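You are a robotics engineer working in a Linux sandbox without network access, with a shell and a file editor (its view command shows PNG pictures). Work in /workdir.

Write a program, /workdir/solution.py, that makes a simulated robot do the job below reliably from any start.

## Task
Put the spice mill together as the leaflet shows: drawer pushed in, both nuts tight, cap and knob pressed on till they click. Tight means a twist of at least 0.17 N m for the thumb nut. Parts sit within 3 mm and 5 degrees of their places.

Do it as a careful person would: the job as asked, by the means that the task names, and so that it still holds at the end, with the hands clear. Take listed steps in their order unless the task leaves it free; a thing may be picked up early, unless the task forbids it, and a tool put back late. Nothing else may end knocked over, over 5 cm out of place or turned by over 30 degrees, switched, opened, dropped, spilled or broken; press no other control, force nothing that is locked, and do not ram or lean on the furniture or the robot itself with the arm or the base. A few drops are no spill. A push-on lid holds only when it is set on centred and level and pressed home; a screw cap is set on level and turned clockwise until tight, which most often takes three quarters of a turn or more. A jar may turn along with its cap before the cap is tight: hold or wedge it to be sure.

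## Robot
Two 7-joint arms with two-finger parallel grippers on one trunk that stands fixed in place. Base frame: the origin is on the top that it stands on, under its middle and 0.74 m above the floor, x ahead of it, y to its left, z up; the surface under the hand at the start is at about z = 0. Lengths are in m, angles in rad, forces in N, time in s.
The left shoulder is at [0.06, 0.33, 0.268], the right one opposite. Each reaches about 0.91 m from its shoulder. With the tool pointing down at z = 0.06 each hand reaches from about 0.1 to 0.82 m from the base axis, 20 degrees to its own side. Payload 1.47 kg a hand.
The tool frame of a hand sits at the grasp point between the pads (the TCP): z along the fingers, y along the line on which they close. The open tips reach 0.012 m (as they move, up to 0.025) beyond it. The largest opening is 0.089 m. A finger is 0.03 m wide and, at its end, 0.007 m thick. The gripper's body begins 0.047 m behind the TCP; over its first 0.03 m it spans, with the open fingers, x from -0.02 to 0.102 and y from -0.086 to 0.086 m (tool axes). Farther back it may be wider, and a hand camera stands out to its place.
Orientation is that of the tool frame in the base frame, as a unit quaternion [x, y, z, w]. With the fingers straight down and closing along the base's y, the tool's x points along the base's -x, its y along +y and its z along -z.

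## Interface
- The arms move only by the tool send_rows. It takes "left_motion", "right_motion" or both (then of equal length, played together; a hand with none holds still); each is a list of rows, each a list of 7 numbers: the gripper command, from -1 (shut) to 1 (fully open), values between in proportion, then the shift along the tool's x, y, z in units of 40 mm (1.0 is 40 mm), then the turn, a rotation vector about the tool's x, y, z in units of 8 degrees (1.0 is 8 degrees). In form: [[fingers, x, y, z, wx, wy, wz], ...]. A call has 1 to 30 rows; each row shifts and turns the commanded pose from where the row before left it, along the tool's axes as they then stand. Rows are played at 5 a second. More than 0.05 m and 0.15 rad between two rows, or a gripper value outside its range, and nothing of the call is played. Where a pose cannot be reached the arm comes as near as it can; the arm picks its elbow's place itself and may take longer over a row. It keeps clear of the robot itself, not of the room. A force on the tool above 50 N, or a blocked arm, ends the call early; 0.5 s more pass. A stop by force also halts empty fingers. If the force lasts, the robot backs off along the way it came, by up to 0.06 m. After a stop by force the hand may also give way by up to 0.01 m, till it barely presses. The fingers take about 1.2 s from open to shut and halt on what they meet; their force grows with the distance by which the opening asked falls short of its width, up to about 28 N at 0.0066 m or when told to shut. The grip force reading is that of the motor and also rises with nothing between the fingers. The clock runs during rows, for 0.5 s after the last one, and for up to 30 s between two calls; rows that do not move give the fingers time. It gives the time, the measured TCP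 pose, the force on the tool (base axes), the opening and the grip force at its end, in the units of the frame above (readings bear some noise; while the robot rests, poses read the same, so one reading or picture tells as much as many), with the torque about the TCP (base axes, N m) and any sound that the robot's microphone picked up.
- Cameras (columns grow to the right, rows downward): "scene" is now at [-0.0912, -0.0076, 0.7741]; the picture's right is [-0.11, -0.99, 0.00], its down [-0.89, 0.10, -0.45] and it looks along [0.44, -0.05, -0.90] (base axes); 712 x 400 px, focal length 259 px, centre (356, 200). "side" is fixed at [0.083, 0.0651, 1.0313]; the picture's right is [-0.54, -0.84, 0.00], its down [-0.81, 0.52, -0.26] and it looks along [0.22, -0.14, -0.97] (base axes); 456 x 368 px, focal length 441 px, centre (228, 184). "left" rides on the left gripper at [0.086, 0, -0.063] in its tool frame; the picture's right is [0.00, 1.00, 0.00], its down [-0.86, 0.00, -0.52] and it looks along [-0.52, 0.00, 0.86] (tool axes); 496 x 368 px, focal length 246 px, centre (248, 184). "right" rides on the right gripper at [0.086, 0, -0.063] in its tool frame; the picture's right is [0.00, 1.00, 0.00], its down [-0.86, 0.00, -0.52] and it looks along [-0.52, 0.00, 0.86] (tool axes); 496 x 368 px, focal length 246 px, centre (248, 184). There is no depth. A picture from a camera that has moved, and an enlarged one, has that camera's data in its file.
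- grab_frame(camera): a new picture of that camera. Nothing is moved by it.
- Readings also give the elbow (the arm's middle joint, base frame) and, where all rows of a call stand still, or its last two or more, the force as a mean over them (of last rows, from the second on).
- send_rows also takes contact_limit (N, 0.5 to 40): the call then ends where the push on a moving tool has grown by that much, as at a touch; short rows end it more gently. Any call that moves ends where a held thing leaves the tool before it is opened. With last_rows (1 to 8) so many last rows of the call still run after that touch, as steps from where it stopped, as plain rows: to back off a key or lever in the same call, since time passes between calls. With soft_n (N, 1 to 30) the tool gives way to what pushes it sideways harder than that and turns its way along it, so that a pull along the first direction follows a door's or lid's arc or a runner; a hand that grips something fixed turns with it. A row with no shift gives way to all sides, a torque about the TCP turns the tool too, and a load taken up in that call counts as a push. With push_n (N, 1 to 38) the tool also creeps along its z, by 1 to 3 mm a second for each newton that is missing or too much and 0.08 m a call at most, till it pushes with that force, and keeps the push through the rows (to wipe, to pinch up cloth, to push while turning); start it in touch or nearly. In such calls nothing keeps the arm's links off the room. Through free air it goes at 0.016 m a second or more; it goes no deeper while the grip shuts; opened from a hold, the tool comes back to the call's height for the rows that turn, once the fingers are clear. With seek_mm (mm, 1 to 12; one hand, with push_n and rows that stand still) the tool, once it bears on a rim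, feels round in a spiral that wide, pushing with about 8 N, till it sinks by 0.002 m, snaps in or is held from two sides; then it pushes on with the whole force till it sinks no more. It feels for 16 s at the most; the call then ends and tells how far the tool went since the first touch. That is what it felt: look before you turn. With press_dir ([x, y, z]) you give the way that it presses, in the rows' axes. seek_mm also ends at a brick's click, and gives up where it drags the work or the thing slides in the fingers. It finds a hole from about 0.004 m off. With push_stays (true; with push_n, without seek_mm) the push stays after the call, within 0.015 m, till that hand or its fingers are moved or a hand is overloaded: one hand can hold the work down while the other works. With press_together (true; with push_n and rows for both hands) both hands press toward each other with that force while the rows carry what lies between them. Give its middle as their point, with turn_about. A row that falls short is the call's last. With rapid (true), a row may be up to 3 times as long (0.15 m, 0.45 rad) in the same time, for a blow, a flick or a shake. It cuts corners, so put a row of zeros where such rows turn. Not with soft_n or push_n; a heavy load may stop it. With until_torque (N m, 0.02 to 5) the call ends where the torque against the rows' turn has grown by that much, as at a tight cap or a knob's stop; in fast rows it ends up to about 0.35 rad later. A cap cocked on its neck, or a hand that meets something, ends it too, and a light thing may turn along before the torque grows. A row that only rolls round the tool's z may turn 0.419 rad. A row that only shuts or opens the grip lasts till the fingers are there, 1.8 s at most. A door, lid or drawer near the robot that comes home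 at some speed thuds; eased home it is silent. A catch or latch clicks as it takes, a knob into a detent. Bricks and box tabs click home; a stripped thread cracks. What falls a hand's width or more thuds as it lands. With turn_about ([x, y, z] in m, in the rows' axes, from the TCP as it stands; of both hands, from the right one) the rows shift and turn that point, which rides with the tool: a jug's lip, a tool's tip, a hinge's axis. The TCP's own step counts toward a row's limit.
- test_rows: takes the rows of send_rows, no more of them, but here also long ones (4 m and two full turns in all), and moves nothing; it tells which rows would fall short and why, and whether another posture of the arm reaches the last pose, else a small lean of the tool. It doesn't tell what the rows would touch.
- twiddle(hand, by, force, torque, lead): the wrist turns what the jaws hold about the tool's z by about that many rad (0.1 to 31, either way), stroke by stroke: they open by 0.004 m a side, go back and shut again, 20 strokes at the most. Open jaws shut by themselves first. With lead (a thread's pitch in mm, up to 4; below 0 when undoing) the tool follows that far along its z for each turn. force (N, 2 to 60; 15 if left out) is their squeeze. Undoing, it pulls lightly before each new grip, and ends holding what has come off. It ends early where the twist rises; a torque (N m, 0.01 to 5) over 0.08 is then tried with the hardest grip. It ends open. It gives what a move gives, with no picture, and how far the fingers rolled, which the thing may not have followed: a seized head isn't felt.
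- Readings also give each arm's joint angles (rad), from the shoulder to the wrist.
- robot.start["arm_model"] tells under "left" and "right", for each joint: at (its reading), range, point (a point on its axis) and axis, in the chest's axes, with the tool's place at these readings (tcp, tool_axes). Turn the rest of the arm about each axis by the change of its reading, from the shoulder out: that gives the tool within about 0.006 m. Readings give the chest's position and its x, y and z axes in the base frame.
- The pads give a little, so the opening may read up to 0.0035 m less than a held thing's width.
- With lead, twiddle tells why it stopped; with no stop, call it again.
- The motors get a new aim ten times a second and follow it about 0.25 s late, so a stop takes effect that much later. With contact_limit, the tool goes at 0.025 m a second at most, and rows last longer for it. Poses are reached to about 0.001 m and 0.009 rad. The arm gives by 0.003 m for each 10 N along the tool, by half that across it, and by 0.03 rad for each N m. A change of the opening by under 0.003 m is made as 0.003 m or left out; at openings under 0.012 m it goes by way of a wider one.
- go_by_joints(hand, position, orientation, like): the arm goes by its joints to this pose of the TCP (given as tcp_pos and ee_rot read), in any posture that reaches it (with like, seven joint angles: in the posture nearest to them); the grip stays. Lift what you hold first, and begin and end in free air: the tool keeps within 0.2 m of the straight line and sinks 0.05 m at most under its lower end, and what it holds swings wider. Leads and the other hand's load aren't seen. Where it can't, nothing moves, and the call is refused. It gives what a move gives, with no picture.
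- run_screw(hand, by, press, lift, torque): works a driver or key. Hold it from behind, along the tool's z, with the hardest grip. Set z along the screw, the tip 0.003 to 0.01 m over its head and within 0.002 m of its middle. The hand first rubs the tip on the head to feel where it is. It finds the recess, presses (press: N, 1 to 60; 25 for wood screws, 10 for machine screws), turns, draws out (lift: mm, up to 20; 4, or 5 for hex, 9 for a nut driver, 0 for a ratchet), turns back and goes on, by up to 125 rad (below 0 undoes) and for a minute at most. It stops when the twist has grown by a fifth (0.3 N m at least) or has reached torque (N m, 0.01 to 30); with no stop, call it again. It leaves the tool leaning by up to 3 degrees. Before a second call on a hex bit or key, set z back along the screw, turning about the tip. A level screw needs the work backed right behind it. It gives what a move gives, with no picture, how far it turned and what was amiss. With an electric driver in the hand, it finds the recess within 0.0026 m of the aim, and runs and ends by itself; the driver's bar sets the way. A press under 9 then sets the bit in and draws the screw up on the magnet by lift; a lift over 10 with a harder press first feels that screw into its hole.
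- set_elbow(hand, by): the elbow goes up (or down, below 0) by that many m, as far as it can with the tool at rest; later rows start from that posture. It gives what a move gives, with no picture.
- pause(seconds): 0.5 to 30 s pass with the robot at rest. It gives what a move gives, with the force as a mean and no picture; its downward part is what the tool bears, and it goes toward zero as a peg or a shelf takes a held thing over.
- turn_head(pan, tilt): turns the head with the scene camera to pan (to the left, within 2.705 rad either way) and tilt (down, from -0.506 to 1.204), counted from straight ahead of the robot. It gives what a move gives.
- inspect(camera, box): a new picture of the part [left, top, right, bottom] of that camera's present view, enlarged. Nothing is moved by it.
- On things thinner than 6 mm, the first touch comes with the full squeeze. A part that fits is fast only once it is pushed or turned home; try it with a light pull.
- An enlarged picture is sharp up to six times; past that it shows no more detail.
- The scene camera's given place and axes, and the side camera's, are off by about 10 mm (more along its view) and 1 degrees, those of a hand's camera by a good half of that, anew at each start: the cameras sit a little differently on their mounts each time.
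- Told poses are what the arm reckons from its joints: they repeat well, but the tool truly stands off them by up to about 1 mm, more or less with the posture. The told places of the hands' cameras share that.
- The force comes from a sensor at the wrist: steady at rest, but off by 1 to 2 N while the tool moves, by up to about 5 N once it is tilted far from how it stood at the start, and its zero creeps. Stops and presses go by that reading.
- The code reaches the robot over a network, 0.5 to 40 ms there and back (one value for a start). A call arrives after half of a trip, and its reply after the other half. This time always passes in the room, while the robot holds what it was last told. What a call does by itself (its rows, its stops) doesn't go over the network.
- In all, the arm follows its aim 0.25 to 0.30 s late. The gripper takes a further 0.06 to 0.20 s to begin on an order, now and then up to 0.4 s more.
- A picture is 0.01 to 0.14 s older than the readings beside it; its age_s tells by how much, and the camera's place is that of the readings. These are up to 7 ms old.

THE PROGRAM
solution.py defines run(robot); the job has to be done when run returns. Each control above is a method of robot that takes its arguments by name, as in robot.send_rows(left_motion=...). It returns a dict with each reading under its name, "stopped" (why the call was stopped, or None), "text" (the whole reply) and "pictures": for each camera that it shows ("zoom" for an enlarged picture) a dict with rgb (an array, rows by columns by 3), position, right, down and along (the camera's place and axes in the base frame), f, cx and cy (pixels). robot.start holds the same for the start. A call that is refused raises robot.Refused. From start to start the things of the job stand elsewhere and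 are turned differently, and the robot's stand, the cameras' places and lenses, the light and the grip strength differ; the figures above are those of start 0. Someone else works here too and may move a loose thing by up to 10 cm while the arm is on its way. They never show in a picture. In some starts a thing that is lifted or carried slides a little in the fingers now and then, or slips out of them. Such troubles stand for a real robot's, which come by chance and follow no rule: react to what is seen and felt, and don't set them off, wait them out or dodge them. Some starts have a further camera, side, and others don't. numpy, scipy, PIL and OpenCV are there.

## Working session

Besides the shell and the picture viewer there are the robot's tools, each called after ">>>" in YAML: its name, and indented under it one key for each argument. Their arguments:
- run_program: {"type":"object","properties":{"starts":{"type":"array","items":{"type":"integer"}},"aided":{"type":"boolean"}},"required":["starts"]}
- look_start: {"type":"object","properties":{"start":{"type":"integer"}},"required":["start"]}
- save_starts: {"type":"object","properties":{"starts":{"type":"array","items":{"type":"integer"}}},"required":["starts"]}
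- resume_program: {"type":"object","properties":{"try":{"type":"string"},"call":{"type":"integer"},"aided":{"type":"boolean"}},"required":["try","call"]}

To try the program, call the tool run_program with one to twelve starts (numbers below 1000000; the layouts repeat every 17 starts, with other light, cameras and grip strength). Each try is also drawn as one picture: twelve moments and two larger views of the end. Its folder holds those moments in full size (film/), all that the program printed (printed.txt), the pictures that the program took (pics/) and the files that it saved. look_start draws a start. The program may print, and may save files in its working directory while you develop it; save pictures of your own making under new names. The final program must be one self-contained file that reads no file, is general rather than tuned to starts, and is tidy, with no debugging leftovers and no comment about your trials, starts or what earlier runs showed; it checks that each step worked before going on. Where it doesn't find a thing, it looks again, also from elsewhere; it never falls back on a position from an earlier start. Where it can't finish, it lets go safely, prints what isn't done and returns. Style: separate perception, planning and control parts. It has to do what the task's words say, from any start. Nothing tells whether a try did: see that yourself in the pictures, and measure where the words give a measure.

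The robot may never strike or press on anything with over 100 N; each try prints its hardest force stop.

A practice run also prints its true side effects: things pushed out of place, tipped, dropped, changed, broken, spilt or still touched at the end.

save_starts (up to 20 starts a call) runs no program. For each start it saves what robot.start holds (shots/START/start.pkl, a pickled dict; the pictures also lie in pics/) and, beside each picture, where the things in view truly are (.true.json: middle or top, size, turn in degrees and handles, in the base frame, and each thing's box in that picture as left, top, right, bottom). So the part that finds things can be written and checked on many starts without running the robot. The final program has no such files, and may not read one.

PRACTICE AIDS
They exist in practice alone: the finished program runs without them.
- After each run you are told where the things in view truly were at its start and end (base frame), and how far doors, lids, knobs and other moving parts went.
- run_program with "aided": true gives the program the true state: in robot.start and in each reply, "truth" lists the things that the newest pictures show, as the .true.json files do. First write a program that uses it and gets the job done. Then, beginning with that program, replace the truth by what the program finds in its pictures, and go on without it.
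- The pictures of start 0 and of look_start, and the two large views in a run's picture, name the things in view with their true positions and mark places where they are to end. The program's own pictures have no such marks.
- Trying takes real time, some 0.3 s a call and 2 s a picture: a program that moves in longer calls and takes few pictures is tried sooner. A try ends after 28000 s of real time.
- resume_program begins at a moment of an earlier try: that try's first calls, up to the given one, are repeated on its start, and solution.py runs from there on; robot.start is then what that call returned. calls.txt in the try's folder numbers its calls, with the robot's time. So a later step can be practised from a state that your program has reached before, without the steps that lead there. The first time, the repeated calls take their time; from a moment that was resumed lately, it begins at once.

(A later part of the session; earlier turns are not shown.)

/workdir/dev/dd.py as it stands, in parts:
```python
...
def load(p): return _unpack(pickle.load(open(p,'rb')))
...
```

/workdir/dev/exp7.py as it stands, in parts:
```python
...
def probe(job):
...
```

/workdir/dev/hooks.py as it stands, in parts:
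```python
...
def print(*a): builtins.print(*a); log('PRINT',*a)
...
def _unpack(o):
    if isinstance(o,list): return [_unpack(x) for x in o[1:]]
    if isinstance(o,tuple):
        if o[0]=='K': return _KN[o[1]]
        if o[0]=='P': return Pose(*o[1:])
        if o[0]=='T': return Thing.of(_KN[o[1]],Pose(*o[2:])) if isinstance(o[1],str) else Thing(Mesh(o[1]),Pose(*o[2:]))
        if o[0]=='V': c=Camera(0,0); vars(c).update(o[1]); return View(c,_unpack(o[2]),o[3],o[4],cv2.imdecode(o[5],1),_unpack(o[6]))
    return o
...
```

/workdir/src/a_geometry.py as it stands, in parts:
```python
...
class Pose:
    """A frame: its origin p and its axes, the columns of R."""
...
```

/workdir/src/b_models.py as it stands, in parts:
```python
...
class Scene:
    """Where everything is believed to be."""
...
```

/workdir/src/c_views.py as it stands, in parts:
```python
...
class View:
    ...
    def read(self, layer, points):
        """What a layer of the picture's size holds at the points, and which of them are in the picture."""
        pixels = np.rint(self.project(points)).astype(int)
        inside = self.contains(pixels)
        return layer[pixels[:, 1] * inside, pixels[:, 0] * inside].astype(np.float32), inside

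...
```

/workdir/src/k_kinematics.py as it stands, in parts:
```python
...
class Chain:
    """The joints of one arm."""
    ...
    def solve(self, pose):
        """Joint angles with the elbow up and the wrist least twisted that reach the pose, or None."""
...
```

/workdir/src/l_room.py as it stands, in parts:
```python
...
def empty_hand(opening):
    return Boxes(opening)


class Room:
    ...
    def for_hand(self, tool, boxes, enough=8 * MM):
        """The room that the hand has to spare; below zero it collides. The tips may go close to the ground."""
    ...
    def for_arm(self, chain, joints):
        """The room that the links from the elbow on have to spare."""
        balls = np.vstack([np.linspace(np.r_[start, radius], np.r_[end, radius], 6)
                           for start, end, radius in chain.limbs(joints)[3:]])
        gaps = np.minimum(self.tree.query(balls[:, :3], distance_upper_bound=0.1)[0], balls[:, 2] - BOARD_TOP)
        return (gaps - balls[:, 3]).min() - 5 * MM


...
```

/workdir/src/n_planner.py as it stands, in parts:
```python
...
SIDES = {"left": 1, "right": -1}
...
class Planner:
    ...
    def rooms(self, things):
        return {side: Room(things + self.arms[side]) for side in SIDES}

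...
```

```bash
cd /workdir; cat > /tmp/t.py <<'E'
exec(open('/workdir/dev/dd.py').read())
out,model,J=pickle.load(open('/workdir/runs/036_start0/probe.pkl','rb'))
chest=Pose((0,0,0.268)); chains={s:Chain(model[s],chest) for s in SIDES}
sc=Scene(); pl=Planner(chains,sc); rooms=pl.rooms(sc.things)
for side,z,yaw,goal,m,p,t in out:
    if not m: print(side,z,yaw,goal,t[:60]); continue
    if m[0]<=2: continue
    p=_unpack(p); q=chains[side].solve(p)
    print(side[0],z,yaw,goal[1],m[1][8:40],(p.p*1000).round(),'hand %.0f'%(rooms[side].for_hand(p,empty_hand(0.044),0.08)*1000), 'arm %.0f'%(rooms[side].for_arm(chains[side],q)*1000) if q is not None else 'noIK')
E
python3 /tmp/t.py
```

```text
l 0.06 0 -0.33 would meet the other arm [ 198. -307.   60.] hand 13 arm -20
left 0.06 0 (0.0, 0.0) every row is in reach
l 0.06 60 -0.33 would meet the other arm [ 198. -307.   60.] hand 1 arm -20
left 0.06 60 (0.0, 0.0) every row is in reach
l 0.06 120 -0.33 would meet the other arm [ 246. -299.   60.] hand 23 arm 23
left 0.06 120 (0.0, 0.0) every row is in reach
l 0.06 -170 -0.33 would meet the robot's body [ 230. -302.   60.] hand 16 arm 9
l 0.06 -170 0.0 would meet the robot's body [ 95. -13.  60.] hand -16 arm 40
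l 0.06 -120 -0.33 would meet the other arm [ 198. -307.   60.] hand 1 arm -20
left 0.06 -120 (0.0, 0.0) every row is in reach
l 0.06 -60 -0.33 would meet the other arm [ 198. -307.   60.] hand -3 arm -20
left 0.06 -60 (0.0, 0.0) every row is in reach
l 0.2 0 -0.33 would meet the other arm [ 206. -306.  200.] hand -5 arm 16
left 0.2 0 (0.0, 0.0) every row is in reach
l 0.2 60 -0.33 would meet the other arm [ 214. -304.  200.] hand -12 arm 23
left 0.2 60 (0.0, 0.0) every row is in reach
l 0.2 120 -0.33 would meet the other arm [ 206. -306.  200.] hand -9 arm 16
left 0.2 120 (0.0, 0.0) every row is in reach
l 0.2 -170 -0.33 would meet the other arm [ 253. -298.  200.] hand -10 arm 268
left 0.2 -170 (0.0, 0.0) every row is in reach
l 0.2 -120 -0.33 would meet the other arm [ 214. -304.  200.] hand -12 arm 23
left 0.2 -120 (0.0, 0.0) every row is in reach
l 0.2 -60 -0.33 would meet the other arm [ 198. -307.  200.] hand -13 arm 10
left 0.2 -60 (0.0, 0.0) every row is in reach
r 0.06 0 -0.33 would meet the other arm [198. 307.  60.] hand 13 arm -20
right 0.06 0 (0.0, 0.0) every row is in reach
r 0.06 60 -0.33 would meet the other arm [198. 307.  60.] hand -1 arm -20
right 0.06 60 (0.0, 0.0) every row is in reach
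r 0.06 120 -0.33 would meet the other arm [198. 307.  60.] hand 0 arm -20
right 0.06 120 (0.0, 0.0) every row is in reach
r 0.06 170 -0.33 would meet the robot's body [230. 302.  60.] hand 16 arm 9
r 0.06 170 0.0 would meet the robot's body [95. 13. 60.] hand -16 arm 40
r 0.06 -120 -0.33 would meet the other arm [246. 299.  60.] hand 23 arm 23
right 0.06 -120 (0.0, 0.0) every row is in reach
r 0.06 -60 -0.33 would meet the other arm [198. 307.  60.] hand 0 arm -20
right 0.06 -60 (0.0, 0.0) every row is in reach
r 0.2 0 -0.33 would meet the other arm [206. 306. 200.] hand -5 arm 16
right 0.2 0 (0.0, 0.0) every row is in reach
r 0.2 60 -0.33 would meet the other arm [198. 307. 200.] hand -13 arm 10
right 0.2 60 (0.0, 0.0) every row is in reach
r 0.2 120 -0.33 would meet the other arm [214. 304. 200.] hand -12 arm 23
right 0.2 120 (0.0, 0.0) every row is in reach
r 0.2 170 -0.33 would meet the other arm [253. 298. 200.] hand -10 arm 268
right 0.2 170 (0.0, 0.0) every row is in reach
r 0.2 -120 -0.33 would meet the other arm [206. 306. 200.] hand -9 arm 16
right 0.2 -120 (0.0, 0.0) every row is in reach
r 0.2 -60 -0.33 would meet the other arm [214. 304. 200.] hand -12 arm 23
right 0.2 -60 (0.0, 0.0) every row is in reach
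```

```bash
cd /workdir; dev/L 033_start3 . 150 | grep -E 'STEP|PRINT|mill |inspect|HEARD|STOP' | cut -c1-120 | sed -n '1,75p'; dev/L 033_start3 'put the knob' 170 | head -14
```

```text
[0 0] STEP look the table over cpu 1
[64 79] STEP turn the case to face the robot cpu 64
[64 79] STEP put the drawer in cpu 65
[152 268] mill 0.86 moved [0. 0. -0.1] E[-0.4 0.5 -0.4] dyaw -0.0
[158 282] STEP push the drawer home cpu 99
[164 292] mill 0.53 moved [-0.9 -0.2 0.6] E[-1.3 0.4 -0.4] dyaw 0.6
[164 292] inspect drawer 0.72 case-frame [-1.1 -98.3 5.5] E[-1.4 -0.5 0.2] tilt 6.7/6 dyaw -0.2
[181 322] mill 0.61 moved [-0.1 0.1 -0.5] E[-1.3 0.5 -0.4] dyaw 0.1
[181 322] inspect drawer 0.73 case-frame [0.3 -55.9 10.6] E[-0.7 1. -0.5] tilt 2.8/0 dyaw 1.0
[197 348] mill 0.53 moved [0. 0. -0.1] E[-1.3 0.6 -0.4] dyaw -0.0
[197 348] inspect drawer 0.68 case-frame [-0.5 -55.7 10.1] E[-1.4 1.1 -1.] tilt 2.4/0 dyaw 0.9
[197 348] STEP put the spindle in cpu 105
[219 384] mill 0.78 moved [0.9 -0.5 0.3] E[-0.4 0. -0.4] dyaw 0.3
[230 404] mill 0.77 moved [0.1 0.1 -0.2] E[-0.3 0.2 -0.4] dyaw 0.1
[230 404] inspect spindle 0.76 case-frame [0.2 0.8 51.] E[0.1 -0.2 -0.5] tilt 0.4/0 yaw 162.0
[230 404] STEP put the burr ring in cpu 110
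[250 446] mill 0.85 moved [-0.2 -0.2 -0.] E[-0.5 0. -0.4] dyaw 0.1
[262 474] mill 0.81 moved [0.3 0.3 -0.] E[-0.2 0.3 -0.4] dyaw 0.0
[262 474] inspect burr ring 0.86 case-frame [0.4 -0.1 62.8] E[-0.4 -0.1 0.2] tilt 0.6/0
[262 474] inspect spindle 0.86 case-frame [0.2 0.7 51.] E[0.3 -0. -0.4] tilt 0.3/0 yaw 162.0
[262 474] STEP put the hopper on cpu 126
[271 510] PRINT Trying to put the hopper on: it found no way there; nothing moved.
[295 549] mill 0.74 moved [-0.4 -0.1 0.1] E[-0.6 0.2 -0.4] dyaw 0.1
[312 582] mill 0.65 moved [-0.6 0.5 -0.1] E[-1.2 0.7 -0.4] dyaw 0.0
[312 582] inspect hopper 0.64 case-frame [0.7 0.3 78.4] E[-1.8 0.1 0.2] tilt 0.4/0 dyaw -0.1
[312 582] inspect spindle 0.64 case-frame [0.2 0.7 51.1] E[-0.6 0.7 -0.4] yaw 162.0
[312 582] STEP start the first nut cpu 154
[334 618] mill 0.72 moved [0.6 0.2 0.] E[-0.6 0.9 -0.4] dyaw 0.0
[342 634] STEP tighten the first nut cpu 158
[345 641] mill 0.74 moved [0.2 0.2 0.1] E[-0.4 1. -0.4] dyaw 0.2
[373 714] STOP stopped in row 6 (left hand): the torque grew by the amount asked; the commanded pose is now the measured
[391 737] mill 0.76 moved [-0.1 -0. -0.1] E[-0.6 1. -0.4] dyaw 0.1 1.1s
[391 737] inspect thumb nut 0.85 case-frame [-73.6 0.2 84.4] E[-0.5 0.8 0.5] tilt 1.0/0
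[391 737] STEP start the second nut cpu 162
[412 772] mill 0.70 moved [-1.2 -0.4 0.1] E[-1.8 0.6 -0.4] dyaw 0.2
[420 788] STEP tighten the second nut cpu 167
[423 794] mill 0.66 moved [-0.9 -0.7 -0.5] E[-1.7 -0. -0.4] dyaw -0.3
[455 862] STOP stopped in row 11 (right hand): the torque grew by the amount asked; the commanded pose is now the measur
[475 887] mill 0.70 moved [0. -0.1 0.] E[-1.7 -0.2 -0.4] dyaw -0.3
[475 887] inspect thumb nut 0.78 case-frame [73.8 -0.5 83.9] E[-1.5 0.1 0.]
[475 887] STEP put the setting wheel on cpu 169
[496 920] mill 0.80 moved [0.6 -0.2 -0.1] E[-1.1 -0.4 -0.4] dyaw -0.4
[507 940] mill 0.74 moved [0.2 0.3 0.1] E[-0.8 -0.1 -0.4] dyaw -0.3
[507 940] inspect setting wheel 0.77 case-frame [0.6 0.6 129.3] E[-0.3 0.3 -0.7]
[507 940] inspect spindle 0.77 case-frame [0.3 0.7 51.1] E[-0.3 0.4 -0.4] tilt 0.3/0 yaw 162.0
[507 940] STEP put the crank on cpu 174
[511 946] mill 0.77 moved [0.3 0. -0.2] E[-0.5 -0.1 -0.4] dyaw -0.5
[539 986] mill 0.69 moved [-1.3 0.5 0.1] E[-1.8 0.4 -0.4] dyaw -0.4
[550 1003] mill 0.64 moved [0.3 -0.3 0.] E[-1.5 0.1 -0.4] dyaw -0.4 1.0s
[550 1003] inspect crank 0.78 case-frame [0.2 -0.3 137.6] E[-1.2 0.2 -1.] tilt 3.7/4 dyaw 0.5
[550 1003] inspect spindle 0.78 case-frame [0.2 0.7 51.1] E[-0.8 1. -0.4] yaw 180.0
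[550 1003] STEP put the cap on cpu 181
[574 1038] mill 0.77 moved [0.5 -0.3 -0.1] E[-1. -0.3 -0.4] dyaw -0.4
[577 1045] HEARD snap
[581 1050] STEP press the cap till it clicks cpu 184
[581 1050] STEP put the knob on cpu 184
[595 1074] PRINT Trying to put the knob on: the fingers did not shut on the part.
[611 1102] PRINT Trying to put the knob on: the fingers did not shut on the part.
[627 1130] PRINT Trying to put the knob on: the fingers did not shut on the part.
[643 1157] PRINT Trying to put the knob on: the fingers did not shut on the part.
[659 1185] PRINT Trying to put the knob on: the fingers did not shut on the part.
[675 1214] PRINT Trying to put the knob on: the fingers did not shut on the part.
[691 1243] PRINT Trying to put the knob on: the fingers did not shut on the part.
[696 1252] PRINT Not done: put the knob on; press the knob till it clicks
[581 1050] STEP put the knob on cpu 184
[587 1056] examine knob 0.77 at [81.1 242.9 14.4] E[-0.9 -1.1 1.4] tilt 79.2/80 merit 27
[587 1056] mounting knob w30 take(r t50 az-164 o46 [99. 237.4 34.9]) leave(r t28 az62 o42 [388. -50.1 192.8]) c3.8 3.6s
[592 1069] confirm knob 0.46 at [80.8 243.4 14.6] E[-1.2 -0.6 1.6] tilt 79.0/80 len 165 moved [-0.3 0.5 0.3]
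[593 1071] feel (4, 0.005) free off [0.3 -3.9 11.4] dF [-0.1 -0.2 -0.1]
[594 1072] feel (4, 0.0035) free off [0.2 -14.1 50.3] dF [0.3 -0.1 0.2]
[595 1074] shut 0.0 -180.0
[595 1074] PRINT Trying to put the knob on: the fingers did not shut on the part.
[604 1086] examine knob 0.78 at [81. 242.9 14.3] E[-1. -1.1 1.3] tilt 79.7/80 merit 27 1.1s
[604 1086] mounting knob w30 take(r t51 az-164 o46 [99.1 237.5 34.6]) leave(r t28 az62 o42 [388. -50.1 192.8]) c3.8 2.7s
[608 1098] confirm knob 0.52 at [80.7 243.3 14.6] E[-1.3 -0.7 1.6] tilt 79.5/80 len 164 moved [-0.3 0.4 0.3]
[609 1099] feel (4, 0.005) free off [-0. -3.4 11.9] dF [0. -0.1 0.]
[610 1100] feel (4, 0.0035) free off [-0. -13.7 50.7] dF [0. 0. 0.2]
[611 1102] shut 0.0 -180.0
```

```bash
cd /workdir; dev/L 033_start0 'put the hopper' 170 | head -22;  dev/L 033_start0 'put the cap' 170 | tail -32
```

```text
[211 380] STEP put the hopper on cpu 97
[218 389] examine hopper 0.65 at [224.7 194.4 37.7] E[-0.3 0.4 -0.3] dyaw -0.3 merit 52
[218 389] mounting hopper w23 take(r t0 az99 o31 [224.7 194.4 74.5]) leave(r t0 az-15 o31 [380.3 -30. 152.6]) c1.9 15.9s
[223 413] confirm hopper 0.78 at [225.5 193.6 37.7] E[0.5 -0.4 -0.3] dyaw -0.3 len 1132 moved [0.7 -0.8 0.]
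[226 420] shut 0.0 -47.0
[226 420] PRINT Trying to put the hopper on: the fingers did not shut on the part.
[261 459] examine hopper 0.77 at [284.4 221.7 37.7] E[0.4 0.7 -0.3] dyaw -0.2 merit 53
[261 459] mounting hopper w23 take(r t0 az130 o31 [284.4 221.7 75.6]) leave(r t0 az15 o31 [380.3 -30. 153.8]) c1.4 1.3s
[265 468] confirm hopper 0.76 at [284.5 220.9 37.7] E[0.5 -0.1 -0.3] dyaw -0.1 len 1109 moved [0.1 -0.7 0.]
[268 475] shut 21.3
[273 481] load hopper 0.74 at [381.1 -29.9 246.] E[-0.9 0.1 -0.] dyaw -0.3 moved [0.9 -0.1 0.5] [-0. -0.1 0.1]
[275 483] mill 0.77 moved [-0.4 0.2 -0.] E[-0.1 0.2 -0.4] dyaw -0.1
[278 494] feel (3.0,) free off [-0.4 -0.6 1.1] dF [0.3 0.2 -0.1]
[279 494] feel () free off [-0.7 -1.1 1.4] dF [0. -0.1 0.1]
[280 498] feel (3.0,) touch off [0.2 -0.5 2.4] dF [-0.3 -0.4 0.2]
[290 512] mill 0.74 moved [-0.1 -0.4 0.] E[-0.2 -0.2 -0.4] dyaw -0.1
[290 512] inspect hopper 0.71 case-frame [0.2 0. 78.5] E[-0.1 -0.3 0.3] tilt 0.2/0 dyaw -0.3
[290 512] inspect spindle 0.71 case-frame [0.3 -0.4 51.1] E[-0.5 0.3 -0.3] tilt 0.2/0 yaw -47.0
[290 512] STEP start the first nut cpu 125
[296 521] examine thumb nut 0.75 at [256.2 -156. 22.9] E[0.2 0. -0.1] merit 28 1.0s
[296 521] mounting thumb nut w23 take(l t0 az-92 o39 [256.2 -156. 45.6]) leave(l t0 az120 o35 [379.8 43.8 129.5] roll5.5) c0.8 2.5s
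[300 530] confirm thumb nut 0.82 at [256.7 -155.9 22.9] E[0.7 0.1 -0.1] len 136 moved [0.5 0.1 -0.]
[541 966] uneven 0.033 frontal 0.60
[541 966] examine cap 0.88 at [165.2 41.8 10.4] E[0.2 -0.2 0.4] tilt 91.4/90 merit 27
[541 966] mounting cap w20 take(r t1 az5 o36 [155.7 41. 30.2]) leave(r t90 az-1 o32 [359.8 -30.8 178.6]) c5.4 1.9s
[545 975] confirm cap 0.91 at [165. 41.6 10.1] E[-0. -0.4 0.1] tilt 91.2/90 len 100 moved [-0.2 -0.2 -0.3]
[548 982] shut 19.5
[554 992] load cap 0.75 at [381.6 -30.1 229.6] E[1.6 0.9 1.6] tilt 1.6/1 moved [-2.2 0.7 1.5] [-0.2 -0.8 1.5]
[556 993] mill 0.62 moved [0.3 0.2 0.] E[-0. 0.3 -0.4] dyaw -0.1
[558 998] feel (3.0,) touch off [0.3 -0.1 4.] dF [-0.2 0.7 1.7]
[559 1001] HEARD snap
[559 1001] feel (16, 0.0015) touch off [0.1 0.6 7.1] dF [0.7 0.3 -0.9]
[563 1006] STEP press the cap till it clicks cpu 158
[563 1006] STEP put the knob on cpu 158
[573 1020] examine knob 0.74 at [204.1 -101.4 31.9] E[0.1 -0.4 -0.1] merit 29
[573 1020] mounting knob w30 take(l t0 az-70 o46 [204.1 -101.4 55.1]) leave(l t3 az-60 o42 [379.3 -114.4 195.4]) c0.6
[577 1026] confirm knob 0.80 at [204.8 -101.1 31.9] E[0.8 -0.1 -0.1] len 153 moved [0.7 0.4 -0.]
[580 1033] shut 29.5
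[585 1039] load knob 0.70 at [378.3 -113.9 238.1] E[0.3 1.1 -1.9] tilt 3.3/3 moved [-1.3 -0.3 2.] [0.8 -0.1 0.8]
[587 1040] mill 0.69 moved [0.3 -0.5 0.1] E[0.2 -0.2 -0.4] dyaw -0.0
[599 1063] mill 0.72 moved [-0.2 -0.3 -0.1] E[0.1 -0.5 -0.4] dyaw -0.1 1.1s
[599 1063] inspect knob 0.81 case-frame [82.9 1. 142.1] E[0.8 -0.3 0.2] tilt 2.6/3
[599 1063] inspect crank 0.81 case-frame [1.1 0.8 138.2] E[0.3 0.1 0.6] tilt 3.2/3 dyaw -0.0
[599 1063] STEP press the knob till it clicks cpu 164
[599 1063] pinching r t90 az15 o66 [383.4 -123.1 173.2]
[603 1074] feel (4, 0.005) free off [-0.3 0.1 1.2] dF [-0.1 0. -0.1]
[604 1078] feel (4, 0.0035) free off [0.5 -0.6 0.7] dF [0.2 -0.1 -0.2]
[605 1084] HEARD snap
[605 1084] shut 46.5
[616 1100] mill 0.76 moved [-0.2 0.2 -0.] E[-0.1 -0.3 -0.4] dyaw -0.1 1.3s
[616 1100] inspect crank 0.84 case-frame [1. 0.1 138.4] E[-0.1 0.4 -0.] tilt 3.2/2 dyaw 0.7
[616 1100] inspect knob 0.84 case-frame [82.8 1.4 141.9] E[0.7 0.2 -0.] tilt 2.4/2
[619 1108] PRINT The spice mill is put together.
[619 1108] END cpu 167
```

View /workdir/runs/033_start3/film.png

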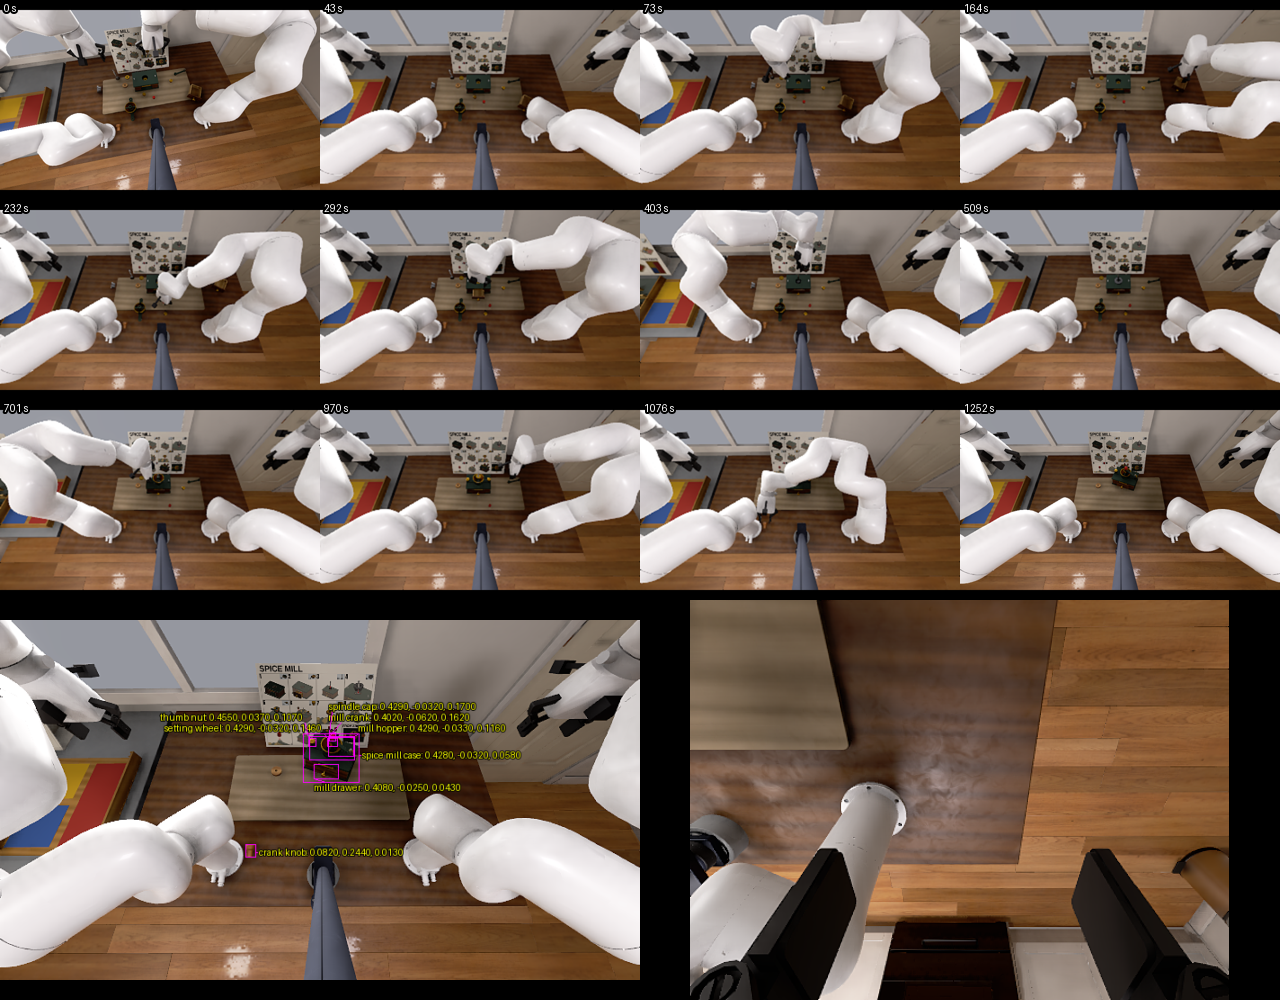

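```bash
cd /workdir; dev/L 033_start3 'put the cap' 170 | head -18; sed -n '574,592p' runs/033_start3/calls.txt | tr '\n' ';'; ls runs/033_start3/film; ls runs/033_start3/ | grep -E 'v05[89]|v06' | tr '\n' ' '
```

```text
[550 1003] STEP put the cap on cpu 181
[560 1019] uneven 0.018 frontal 0.78
[560 1019] uneven 0.018 frontal 0.74
[560 1019] examine cap 0.80 at [218.5 -61.1 19.9] E[-0.5 -0.1 -0.1] merit 27
[560 1019] mounting cap w20 take(l t0 az-62 o36 [218.5 -61.1 39.4]) leave(l t0 az-60 o32 [378.2 20.1 189.1]) c1.2
[564 1024] confirm cap 0.95 at [219.1 -61. 19.9] E[0.1 -0. -0.1] len 89 moved [0.7 0. -0.]
[567 1031] shut 19.7
[572 1036] load cap 0.93 at [377.5 19.8 227.2] E[-0.5 0.8 -0.8] moved [-0.2 0. 0.3] [-0. 0.2 0.]
[574 1038] mill 0.77 moved [0.5 -0.3 -0.1] E[-1. -0.3 -0.4] dyaw -0.4
[576 1043] feel (3.0,) touch off [-0.2 -0.3 1.5] dF [-0.5 0.5 0.6]
[577 1045] HEARD snap
[577 1045] feel (16, 0.0015) touch off [0.8 -0.4 8.] dF [0.1 -0.1 0.4]
[581 1050] STEP press the cap till it clicks cpu 184
[581 1050] STEP put the knob on cpu 184
[587 1056] examine knob 0.77 at [81.1 242.9 14.4] E[-0.9 -1.1 1.4] tilt 79.2/80 merit 27
[587 1056] mounting knob w30 take(r t50 az-164 o46 [99. 237.4 34.9]) leave(r t28 az62 o42 [388. -50.1 192.8]) c3.8 3.6s
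[592 1069] confirm knob 0.46 at [80.8 243.4 14.6] E[-1.2 -0.6 1.6] tilt 79.0/80 len 165 moved [-0.3 0.5 0.3]
[593 1071] feel (4, 0.005) free off [0.3 -3.9 11.4] dF [-0.1 -0.2 -0.1]
574 1037.6 s inspect;575 1040.3 s send_rows;576 1043.1 s send_rows;577 1045.4 s send_rows;578 1046.2 s send_rows;579 1047.9 s send_rows;580 1048.9 s send_rows;581 1050.2 s send_rows;582 1052.2 s go_by_joints;583 1053.2 s pause;584 1053.2 s inspect;585 1054.7 s go_by_joints;586 1055.7 s pause;587 1055.7 s inspect;588 1063.6 s go_by_joints;589 1067.1 s go_by_joints;590 1068.2 s send_rows;591 1069.2 s pause;592 1069.2 s inspect;00_0s.png
01_43s.png
02_73s.png
03_164s.png
04_232s.png
05_292s.png
06_403s.png
07_509s.png
08_701s.png
09_970s.png
10_1076s.png
11_1252s.png
v0587_8_examineknob.jpg v0587_9_examineknob.jpg v0592_0_confirmknob.jpg v0604_1_examineknob.jpg v0604_2_examineknob.jpg v0608_3_confirmknob.jpg v0620_4_examineknob.jpg v0620_5_examineknob.jpg v0624_6_confirmknob.jpg v0636_7_examineknob.jpg v0636_8_examineknob.jpg v0640_9_confirmknob.jpg v0652_0_examineknob.jpg v0652_1_examineknob.jpg v0656_2_confirmknob.jpg v0668_3_examineknob.jpg v0668_4_examineknob.jpg v0672_5_confirmknob.jpg v0684_6_examineknob.jpg v0684_7_examineknob.jpg v0688_8_confirmknob.jpg 
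```

```bash
cd /workdir; ls runs/033_start3/pics | tail -8 | tr '\n' ' '; cat runs/033_start3/pics/$(ls runs/033_start3/pics | grep json | tail -1) | head -c 600; echo; sed -n '593,697p' runs/033_start3/calls.txt | awk '{printf "%s %s %s; ", $1,$2,substr($4,1,5)}'; grep -n NOROUTE runs/033_start3/log.txt | tail -5 | cut -c1-200; dev/L 033_start3 'put the knob' 170 | grep -E 'mounting|feel' 
```

```text
725_zoom.json 725_zoom.png 734_zoom.json 734_zoom.png 737_zoom.json 737_zoom.png 741_zoom.json 741_zoom.png {"position": [0.0888, 0.1912, 0.2112], "right": [0.0046, 0.9672, 0.2542], "down": [0.9522, 0.0734, -0.2965], "along": [-0.3054, 0.2434, -0.9206], "f": 1060.6, "cx": 220.0, "cy": -81.3, "age_s": 0.076}
593 1071.0 send_; 594 1071.8 send_; 595 1073.9 send_; 596 1075.5 send_; 597 1076.4 send_; 598 1079.7 go_by; 599 1082.6 go_by; 600 1083.6 pause; 601 1083.6 inspe; 602 1085.0 go_by; 603 1086.0 pause; 604 1086.0 inspe; 605 1093.3 go_by; 606 1096.5 go_by; 607 1097.5 pause; 608 1097.5 inspe; 609 1099.3 send_; 610 1100.0 send_; 611 1102.0 send_; 612 1103.3 send_; 613 1104.3 send_; 614 1107.6 go_by; 615 1110.5 go_by; 616 1111.5 pause; 617 1111.5 inspe; 618 1112.9 go_by; 619 1113.9 pause; 620 1113.9 inspe; 621 1120.9 go_by; 622 1124.2 go_by; 623 1125.2 pause; 624 1125.2 inspe; 625 1127.0 send_; 626 1127.8 send_; 627 1129.7 send_; 628 1131.3 send_; 629 1132.2 send_; 630 1135.4 go_by; 631 1138.3 go_by; 632 1139.3 pause; 633 1139.3 inspe; 634 1140.7 go_by; 635 1141.7 pause; 636 1141.7 inspe; 637 1148.5 go_by; 638 1151.7 go_by; 639 1152.7 pause; 640 1152.7 inspe; 641 1154.3 send_; 642 1155.1 send_; 643 1157.0 send_; 644 1158.6 send_; 645 1159.5 send_; 646 1162.9 go_by; 647 1165.8 go_by; 648 1166.8 pause; 649 1166.8 inspe; 650 1168.3 go_by; 651 1169.3 pause; 652 1169.3 inspe; 653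 1176.7 go_by; 654 1179.8 go_by; 655 1180.8 pause; 656 1180.8 inspe; 657 1182.6 send_; 658 1183.4 send_; 659 1185.3 send_; 660 1186.9 send_; 661 1187.8 send_; 662 1191.7 go_by; 663 1194.7 go_by; 664 1195.7 pause; 665 1195.7 inspe; 666 1197.1 go_by; 667 1198.1 pause; 668 1198.1 inspe; 669 1205.5 go_by; 670 1208.7 go_by; 671 1209.7 pause; 672 1209.7 inspe; 673 1211.5 send_; 674 1212.2 send_; 675 1214.2 send_; 676 1215.7 send_; 677 1216.7 send_; 678 1221.1 go_by; 679 1224.0 go_by; 680 1225.0 pause; 681 1225.0 inspe; 682 1226.4 go_by; 683 1227.4 pause; 684 1227.4 inspe; 685 1234.7 go_by; 686 1237.9 go_by; 687 1238.9 pause; 688 1238.9 inspe; 689 1240.6 send_; 690 1241.6 send_; 691 1243.3 send_; 692 1244.9 send_; 693 1245.8 send_; 694 1247.4 send_; 695 1250.5 go_by; 696 1252.1 send_; [587 1056] mounting knob w30 take(r t50 az-164 o46 [99. 237.4 34.9]) leave(r t28 az62 o42 [388. -50.1 192.8]) c3.8 3.6s
[593 1071] feel (4, 0.005) free off [0.3 -3.9 11.4] dF [-0.1 -0.2 -0.1]
[594 1072] feel (4, 0.0035) free off [0.2 -14.1 50.3] dF [0.3 -0.1 0.2]
[604 1086] mounting knob w30 take(r t51 az-164 o46 [99.1 237.5 34.6]) leave(r t28 az62 o42 [388. -50.1 192.8]) c3.8 2.7s
[609 1099] feel (4, 0.005) free off [-0. -3.4 11.9] dF [0. -0.1 0.]
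[610 1100] feel (4, 0.0035) free off [-0. -13.7 50.7] dF [0. 0. 0.2]
[620 1114] mounting knob w30 take(r t51 az-163 o46 [98.9 237.7 34.7]) leave(r t28 az62 o42 [388. -50.1 192.8]) c3.8 2.6s
[625 1127] feel (4, 0.005) free off [0.4 -3. 11.8] dF [0.3 -0.3 0.2]
[626 1128] feel (4, 0.0035) free off [0.3 -13.2 50.5] dF [-0.1 0.1 0.1]
[636 1142] mounting knob w30 take(r t51 az-164 o46 [99. 237.9 34.5]) leave(r t28 az62 o42 [388. -50.1 192.8]) c3.9 2.4s
[641 1154] feel (4, 0.005) free off [0.1 -3.6 12.5] dF [-0.2 -0.1 0.1]
[642 1155] feel (4, 0.0035) free off [-0. -13.9 51.4] dF [0. -0.1 0.1]
[652 1169] mounting knob w30 take(r t51 az-164 o46 [99. 237.8 34.3]) leave(r t28 az62 o42 [388. -50.1 192.8]) c3.9 2.8s
[657 1183] feel (4, 0.005) free off [0.1 -3.4 11.9] dF [-0.1 0.1 -0.2]
[658 1183] feel (4, 0.0035) free off [0. -13.6 50.7] dF [0.1 0. 0.]
[668 1198] mounting knob w30 take(r t51 az-164 o46 [99. 237.6 34.8]) leave(r t28 az62 o42 [388. -50.1 192.8]) c3.8 2.9s
[673 1212] feel (4, 0.005) free off [0.3 -3.2 11.1] dF [-0.1 0.1 0.]
[674 1212] feel (4, 0.0035) free off [0.3 -13.3 50.] dF [0.1 -0.1 0.]
[684 1227] mounting knob w30 take(r t50 az-164 o46 [98.8 237.7 35.]) leave(r t28 az62 o42 [388. -50.1 192.8]) c3.8 2.8s
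[689 1241] feel (4, 0.005) free off [0.2 -3.4 13.1] dF [-0.2 0. -0.1]
[690 1242] feel (4, 0.0035) free off [0.3 -13.6 51.9] dF [0. 0. -0.1]
```

```bash
cd /workdir; dev/L 033_start7 'put the spindle' 175 | sed '/burr ring in/,$d' | head -40; dev/L 033_start7 'start the second' 175 | sed '/tighten the second/,$d' | head -60
```

```text
[123 226] STEP put the spindle in cpu 72
[130 239] examine spindle 0.81 at [464.7 216.4 66.4] E[-0.3 0.4 -0.6] yaw 142.0 merit 28 2.1s
[130 239] mounting spindle w10 take(l t0 az-38 o26 [464.7 216.4 94.2]) leave(l t0 az-46 o22 [372.5 47.7 145.3]) c0.4 1.4s
[134 249] confirm spindle 0.83 at [464.9 216.2 66.4] E[-0.1 0.2 -0.6] yaw 142.0 len 262 moved [0.2 -0.2 0.]
[137 256] shut 9.7 142.0
[140 260] STOP stopped (left hand): the held thing left the tool; the commanded pose is now the measured one
[140 260] PRINT Trying to put the spindle in: the spindle slipped out of the fingers.
[169 294] examine spindle 0.74 at [370.5 144.4 22.5] E[-0.5 -0.6 -0.5] tilt 98.0/98 yaw 11.0 merit 34 2.2s
[169 294] mounting spindle None 1.8s
[169 294] shifting spindle None 1.8s
[169 294] shifting spindle w10 take(r t16 az10 o18 [358.9 147.4 42.9]) leave(r t10 az-30 o26 [376.8 -445.3 34.5]) c2.6 5.2s
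[174 313] confirm spindle 0.78 at [370.2 144.6 22.7] E[-0.8 -0.4 -0.3] tilt 98.1/98 yaw 11.0 len 287 moved [-0.3 0.2 0.1]
[177 320] shut 9.9 34.0
[193 341] examine spindle 0.71 at [385.3 -449.8 10.6] E[-0.7 0.2 -0.4] tilt 97.8/98 yaw 27.0 merit 33 1.9s
[193 341] mounting spindle w10 take(l t53 az-29 o26 [358.5 -434.9 28.2]) leave(l t45 az-1 o22 [394.1 47.3 145.5]) c3.6 3.3s
[198 356] confirm spindle 0.82 at [385.8 -449.6 10.8] E[-0.2 0.4 -0.2] tilt 97.9/98 yaw 27.0 len 300 moved [0.5 0.2 0.2]
[201 363] shut 9.9 27.0
[202 364] STOP stopped in row 4 (left hand): the held thing left the tool; the commanded pose is now the measured one
[202 364] PRINT Trying to put the spindle in: the spindle slipped out of the fingers.
[232 396] examine spindle 0.71 at [381.2 -448. 10.6] E[-0.8 -0. -0.4] tilt 98.0/98 yaw 26.0 merit 33 2.3s
[232 396] mounting spindle w10 take(l t53 az-29 o26 [354.3 -433.1 28.]) leave(l t45 az-1 o22 [394.1 47.3 145.5]) c3.6 3.9s
[233 404] PRINT Trying to put the spindle in: it found no way there; nothing moved.
[239 411] examine spindle 0.72 at [381.1 -448.5 10.3] E[-0.9 -0.5 -0.7] tilt 98.2/98 yaw 26.0 merit 32 2.4s
[239 411] mounting spindle w10 take(r t23 az-29 o26 [370. -442.4 29.6]) leave(r t75 az-61 o22 [382.6 29.4 127.3]) c5.4 4.5s
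[242 421] confirm spindle 0.81 at [381.6 -448.2 10.1] E[-0.4 -0.2 -0.9] tilt 98.6/98 yaw 26.0 len 300 moved [0.5 0.3 -0.2]
[244 427] feel (4, 0.0035) touch off [0.6 -0.7 -0.2] dF [0. 0.3 1.5]
[245 429] shut 9.9 27.0
[251 437] load spindle 0.71 at [373.1 47.4 193.6] E[0.1 0.4 0.6] tilt 1.6/2 yaw 108.0 moved [-1.5 -0.4 -1.2] [2.7 -1.2 1.1]
[253 438] mill 0.72 moved [-3.2 5.1 0.6] E[-3.7 2.9 -0.5] dyaw 0.5
[258 446] load spindle 0.77 at [369. 52.8 191.6] E[-1. -0.2 0.6] tilt 0.6/1 yaw -84.0 moved [0.5 -0.1 0.4] [0.2 -0.2 -0.6]
[260 447] mill 0.47 moved [3.3 -4.9 -0.6] E[-0.4 -2. -0.5] dyaw -0.1
[262 454] feel (3.0,) touch off [0. -0.3 9.3] dF [-0.4 0.3 0.]
[265 457] feel (3.0,) touch off [0.3 -0.3 4.] dF [0. 0. 1.4]
[276 471] mill 0.83 moved [-0.4 1. -0.1] E[-0.8 -1. -0.5] dyaw -0.2
[276 471] inspect spindle 0.80 case-frame [0.7 -0.2 52.3] E[-0.1 -1.1 0.9] yaw -84.0
[421 766] STEP start the second nut cpu 168
[429 781] examine thumb nut 0.79 at [135.8 -38.2 11.] E[-0.2 -1.2 0.] tilt 180.0/180 merit 25
[429 781] mounting thumb nut None 1.1s
[429 781] shifting thumb nut None 2.0s
[429 781] shifting thumb nut w23 take(l t30 az-77 o39 [136.7 -42. 31.]) leave(l t50 az-90 o39 [160. -86. 28.9]) c5.8 1.6s
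[433 790] confirm thumb nut 0.83 at [136.1 -38.5 11.] E[0.1 -1.5 0.] tilt 180.0/180 len 147 moved [0.3 -0.3 0.]
[436 797] shut 23.7
[438 799] PRINT Trying to start the second nut: it found no way there; nothing moved.
[452 819] examine thumb nut 0.81 at [135.3 -38.3 11.] E[-0.7 -1.3 -1.] tilt 180.0/180 merit 24
[452 819] mounting thumb nut None 1.4s
[452 819] shifting thumb nut None 2.0s
[452 819] shifting thumb nut w23 take(r t30 az85 o39 [135.6 -34.5 31.]) leave(r t50 az120 o39 [169.5 58.5 28.9]) c5.6 1.8s
[456 829] confirm thumb nut 0.83 at [135.3 -38.6 11.] E[-0.7 -1.6 -1.] tilt 180.0/180 len 146 moved [-0. -0.3 0.]
[459 836] shut 23.7
[462 840] PRINT Trying to start the second nut: it found no way there; nothing moved.
[476 860] examine thumb nut 0.84 at [135.2 -38.9 11.] E[-0.8 -0.9 0.] tilt 180.0/180 merit 24
[476 860] mounting thumb nut None 1.0s
[476 860] shifting thumb nut None 1.5s
[476 860] shifting thumb nut w23 take(r t30 az80 o39 [135.9 -35. 31.]) leave(r t50 az120 o39 [169.5 28.5 28.9]) c5.9 1.4s
[482 875] confirm thumb nut 0.83 at [135.2 -39.1 11.] E[-0.8 -1.1 0.] tilt 180.0/180 len 146 moved [-0. -0.3 0.]
[484 880] feel (4, 0.0035) free off [0.3 1. -0.2] dF [0.3 0.4 -0.1]
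[485 882] shut 23.7
[488 886] PRINT Trying to start the second nut: it found no way there; nothing moved.
[502 906] examine thumb nut 0.86 at [134.9 -39.7 11.] E[-0.1 -0.7 0.] tilt 180.0/180 merit 25
[502 906] mounting thumb nut None 1.3s
[502 906] shifting thumb nut None 2.0s
[502 906] shifting thumb nut w23 take(r t30 az77 o39 [135.8 -35.9 31.]) leave(r t50 az90 o39 [400. -154. 40.8]) c5.9 1.6s
[508 921] confirm thumb nut 0.82 at [134.8 -39.8 11.] E[-0.2 -0.8 0.] tilt 180.0/180 len 146 moved [-0.2 -0.1 0.]
[510 926] feel (4, 0.0035) free off [0.3 1. -0.3] dF [0.2 0. 0.]
[511 928] shut 23.9
[517 941] feel (3, 0.003) free off [-0. 0.7 0.9] dF [0. 0. -0.1]
[526 955] examine thumb nut 0.78 at [402.9 -138.5 25.] E[-1.1 -0.5 1.] tilt 93.5/92 merit 23
[526 955] mounting thumb nut None 2.5s
[526 955] shifting thumb nut None 3.3s
[526 955] shifting thumb nut w23 take(r t4 az87 o39 [403.2 -132.6 44.6]) leave(r t0 az30 o39 [404.1 -132.6 43.5]) c0.6 4.1s
[529 969] confirm thumb nut 0.82 at [402.9 -138.1 25.] E[-1.1 -0.1 1.] tilt 93.2/92 len 131 moved [0. 0.4 0.]
[530 971] feel (4, 0.005) free off [-0.4 -0.8 -0.4] dF [0.1 0.1 0.3]
[532 976] shut 23.7
[537 985] feel (3, 0.003) touch off [-0.1 0.2 1.7] dF [0.4 -0.1 0.9]
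[546 995] examine thumb nut 0.82 at [400.9 -135.9 24.8] E[-0.1 0.1 0.8] tilt 92.6/92 merit 28
[546 995] mounting thumb nut None 2.8s
[546 995] shifting thumb nut w23 take(r t33 az31 o39 [414.8 -127.6 42.6]) leave(r t55 az120 o39 [408.5 -149.8 40.5]) c2.8 3.7s
[549 1006] confirm thumb nut 0.82 at [401.1 -135.9 25.2] E[0.1 0.1 1.2] tilt 92.8/92 len 144 moved [0.3 0. 0.4]
[552 1013] shut 23.7
[566 1038] examine thumb nut 0.63 at [399.4 -135.8 22.9] E[-0.6 -0.8 -0.1] merit 25
[566 1038] mounting thumb nut w23 take(r t0 az36 o39 [399.4 -135.8 45.6]) leave(r t0 az149 o35 [444. 66.2 129.4] roll4.5) c0.9 1.6s
[569 1044] confirm thumb nut 0.76 at [399.5 -135.7 22.9] E[-0.5 -0.7 -0.1] len 138 moved [0.1 0.1 -0.]
[572 1051] shut 23.7
[578 1058] load thumb nut 0.69 at [442.5 66.5 164.] E[-0.5 -0.5 -0.] tilt 0.4/1 moved [1.5 -0.7 -1.] [0.4 0.2 -0.1]
[580 1060] mill 0.80 moved [-0.1 -0.1 0.1] E[0.2 -1. -0.5] dyaw 0.2
[582 1064] feel (3.0,) touch off [-0.3 0.2 2.3] dF [1. 1. -1.5]
```

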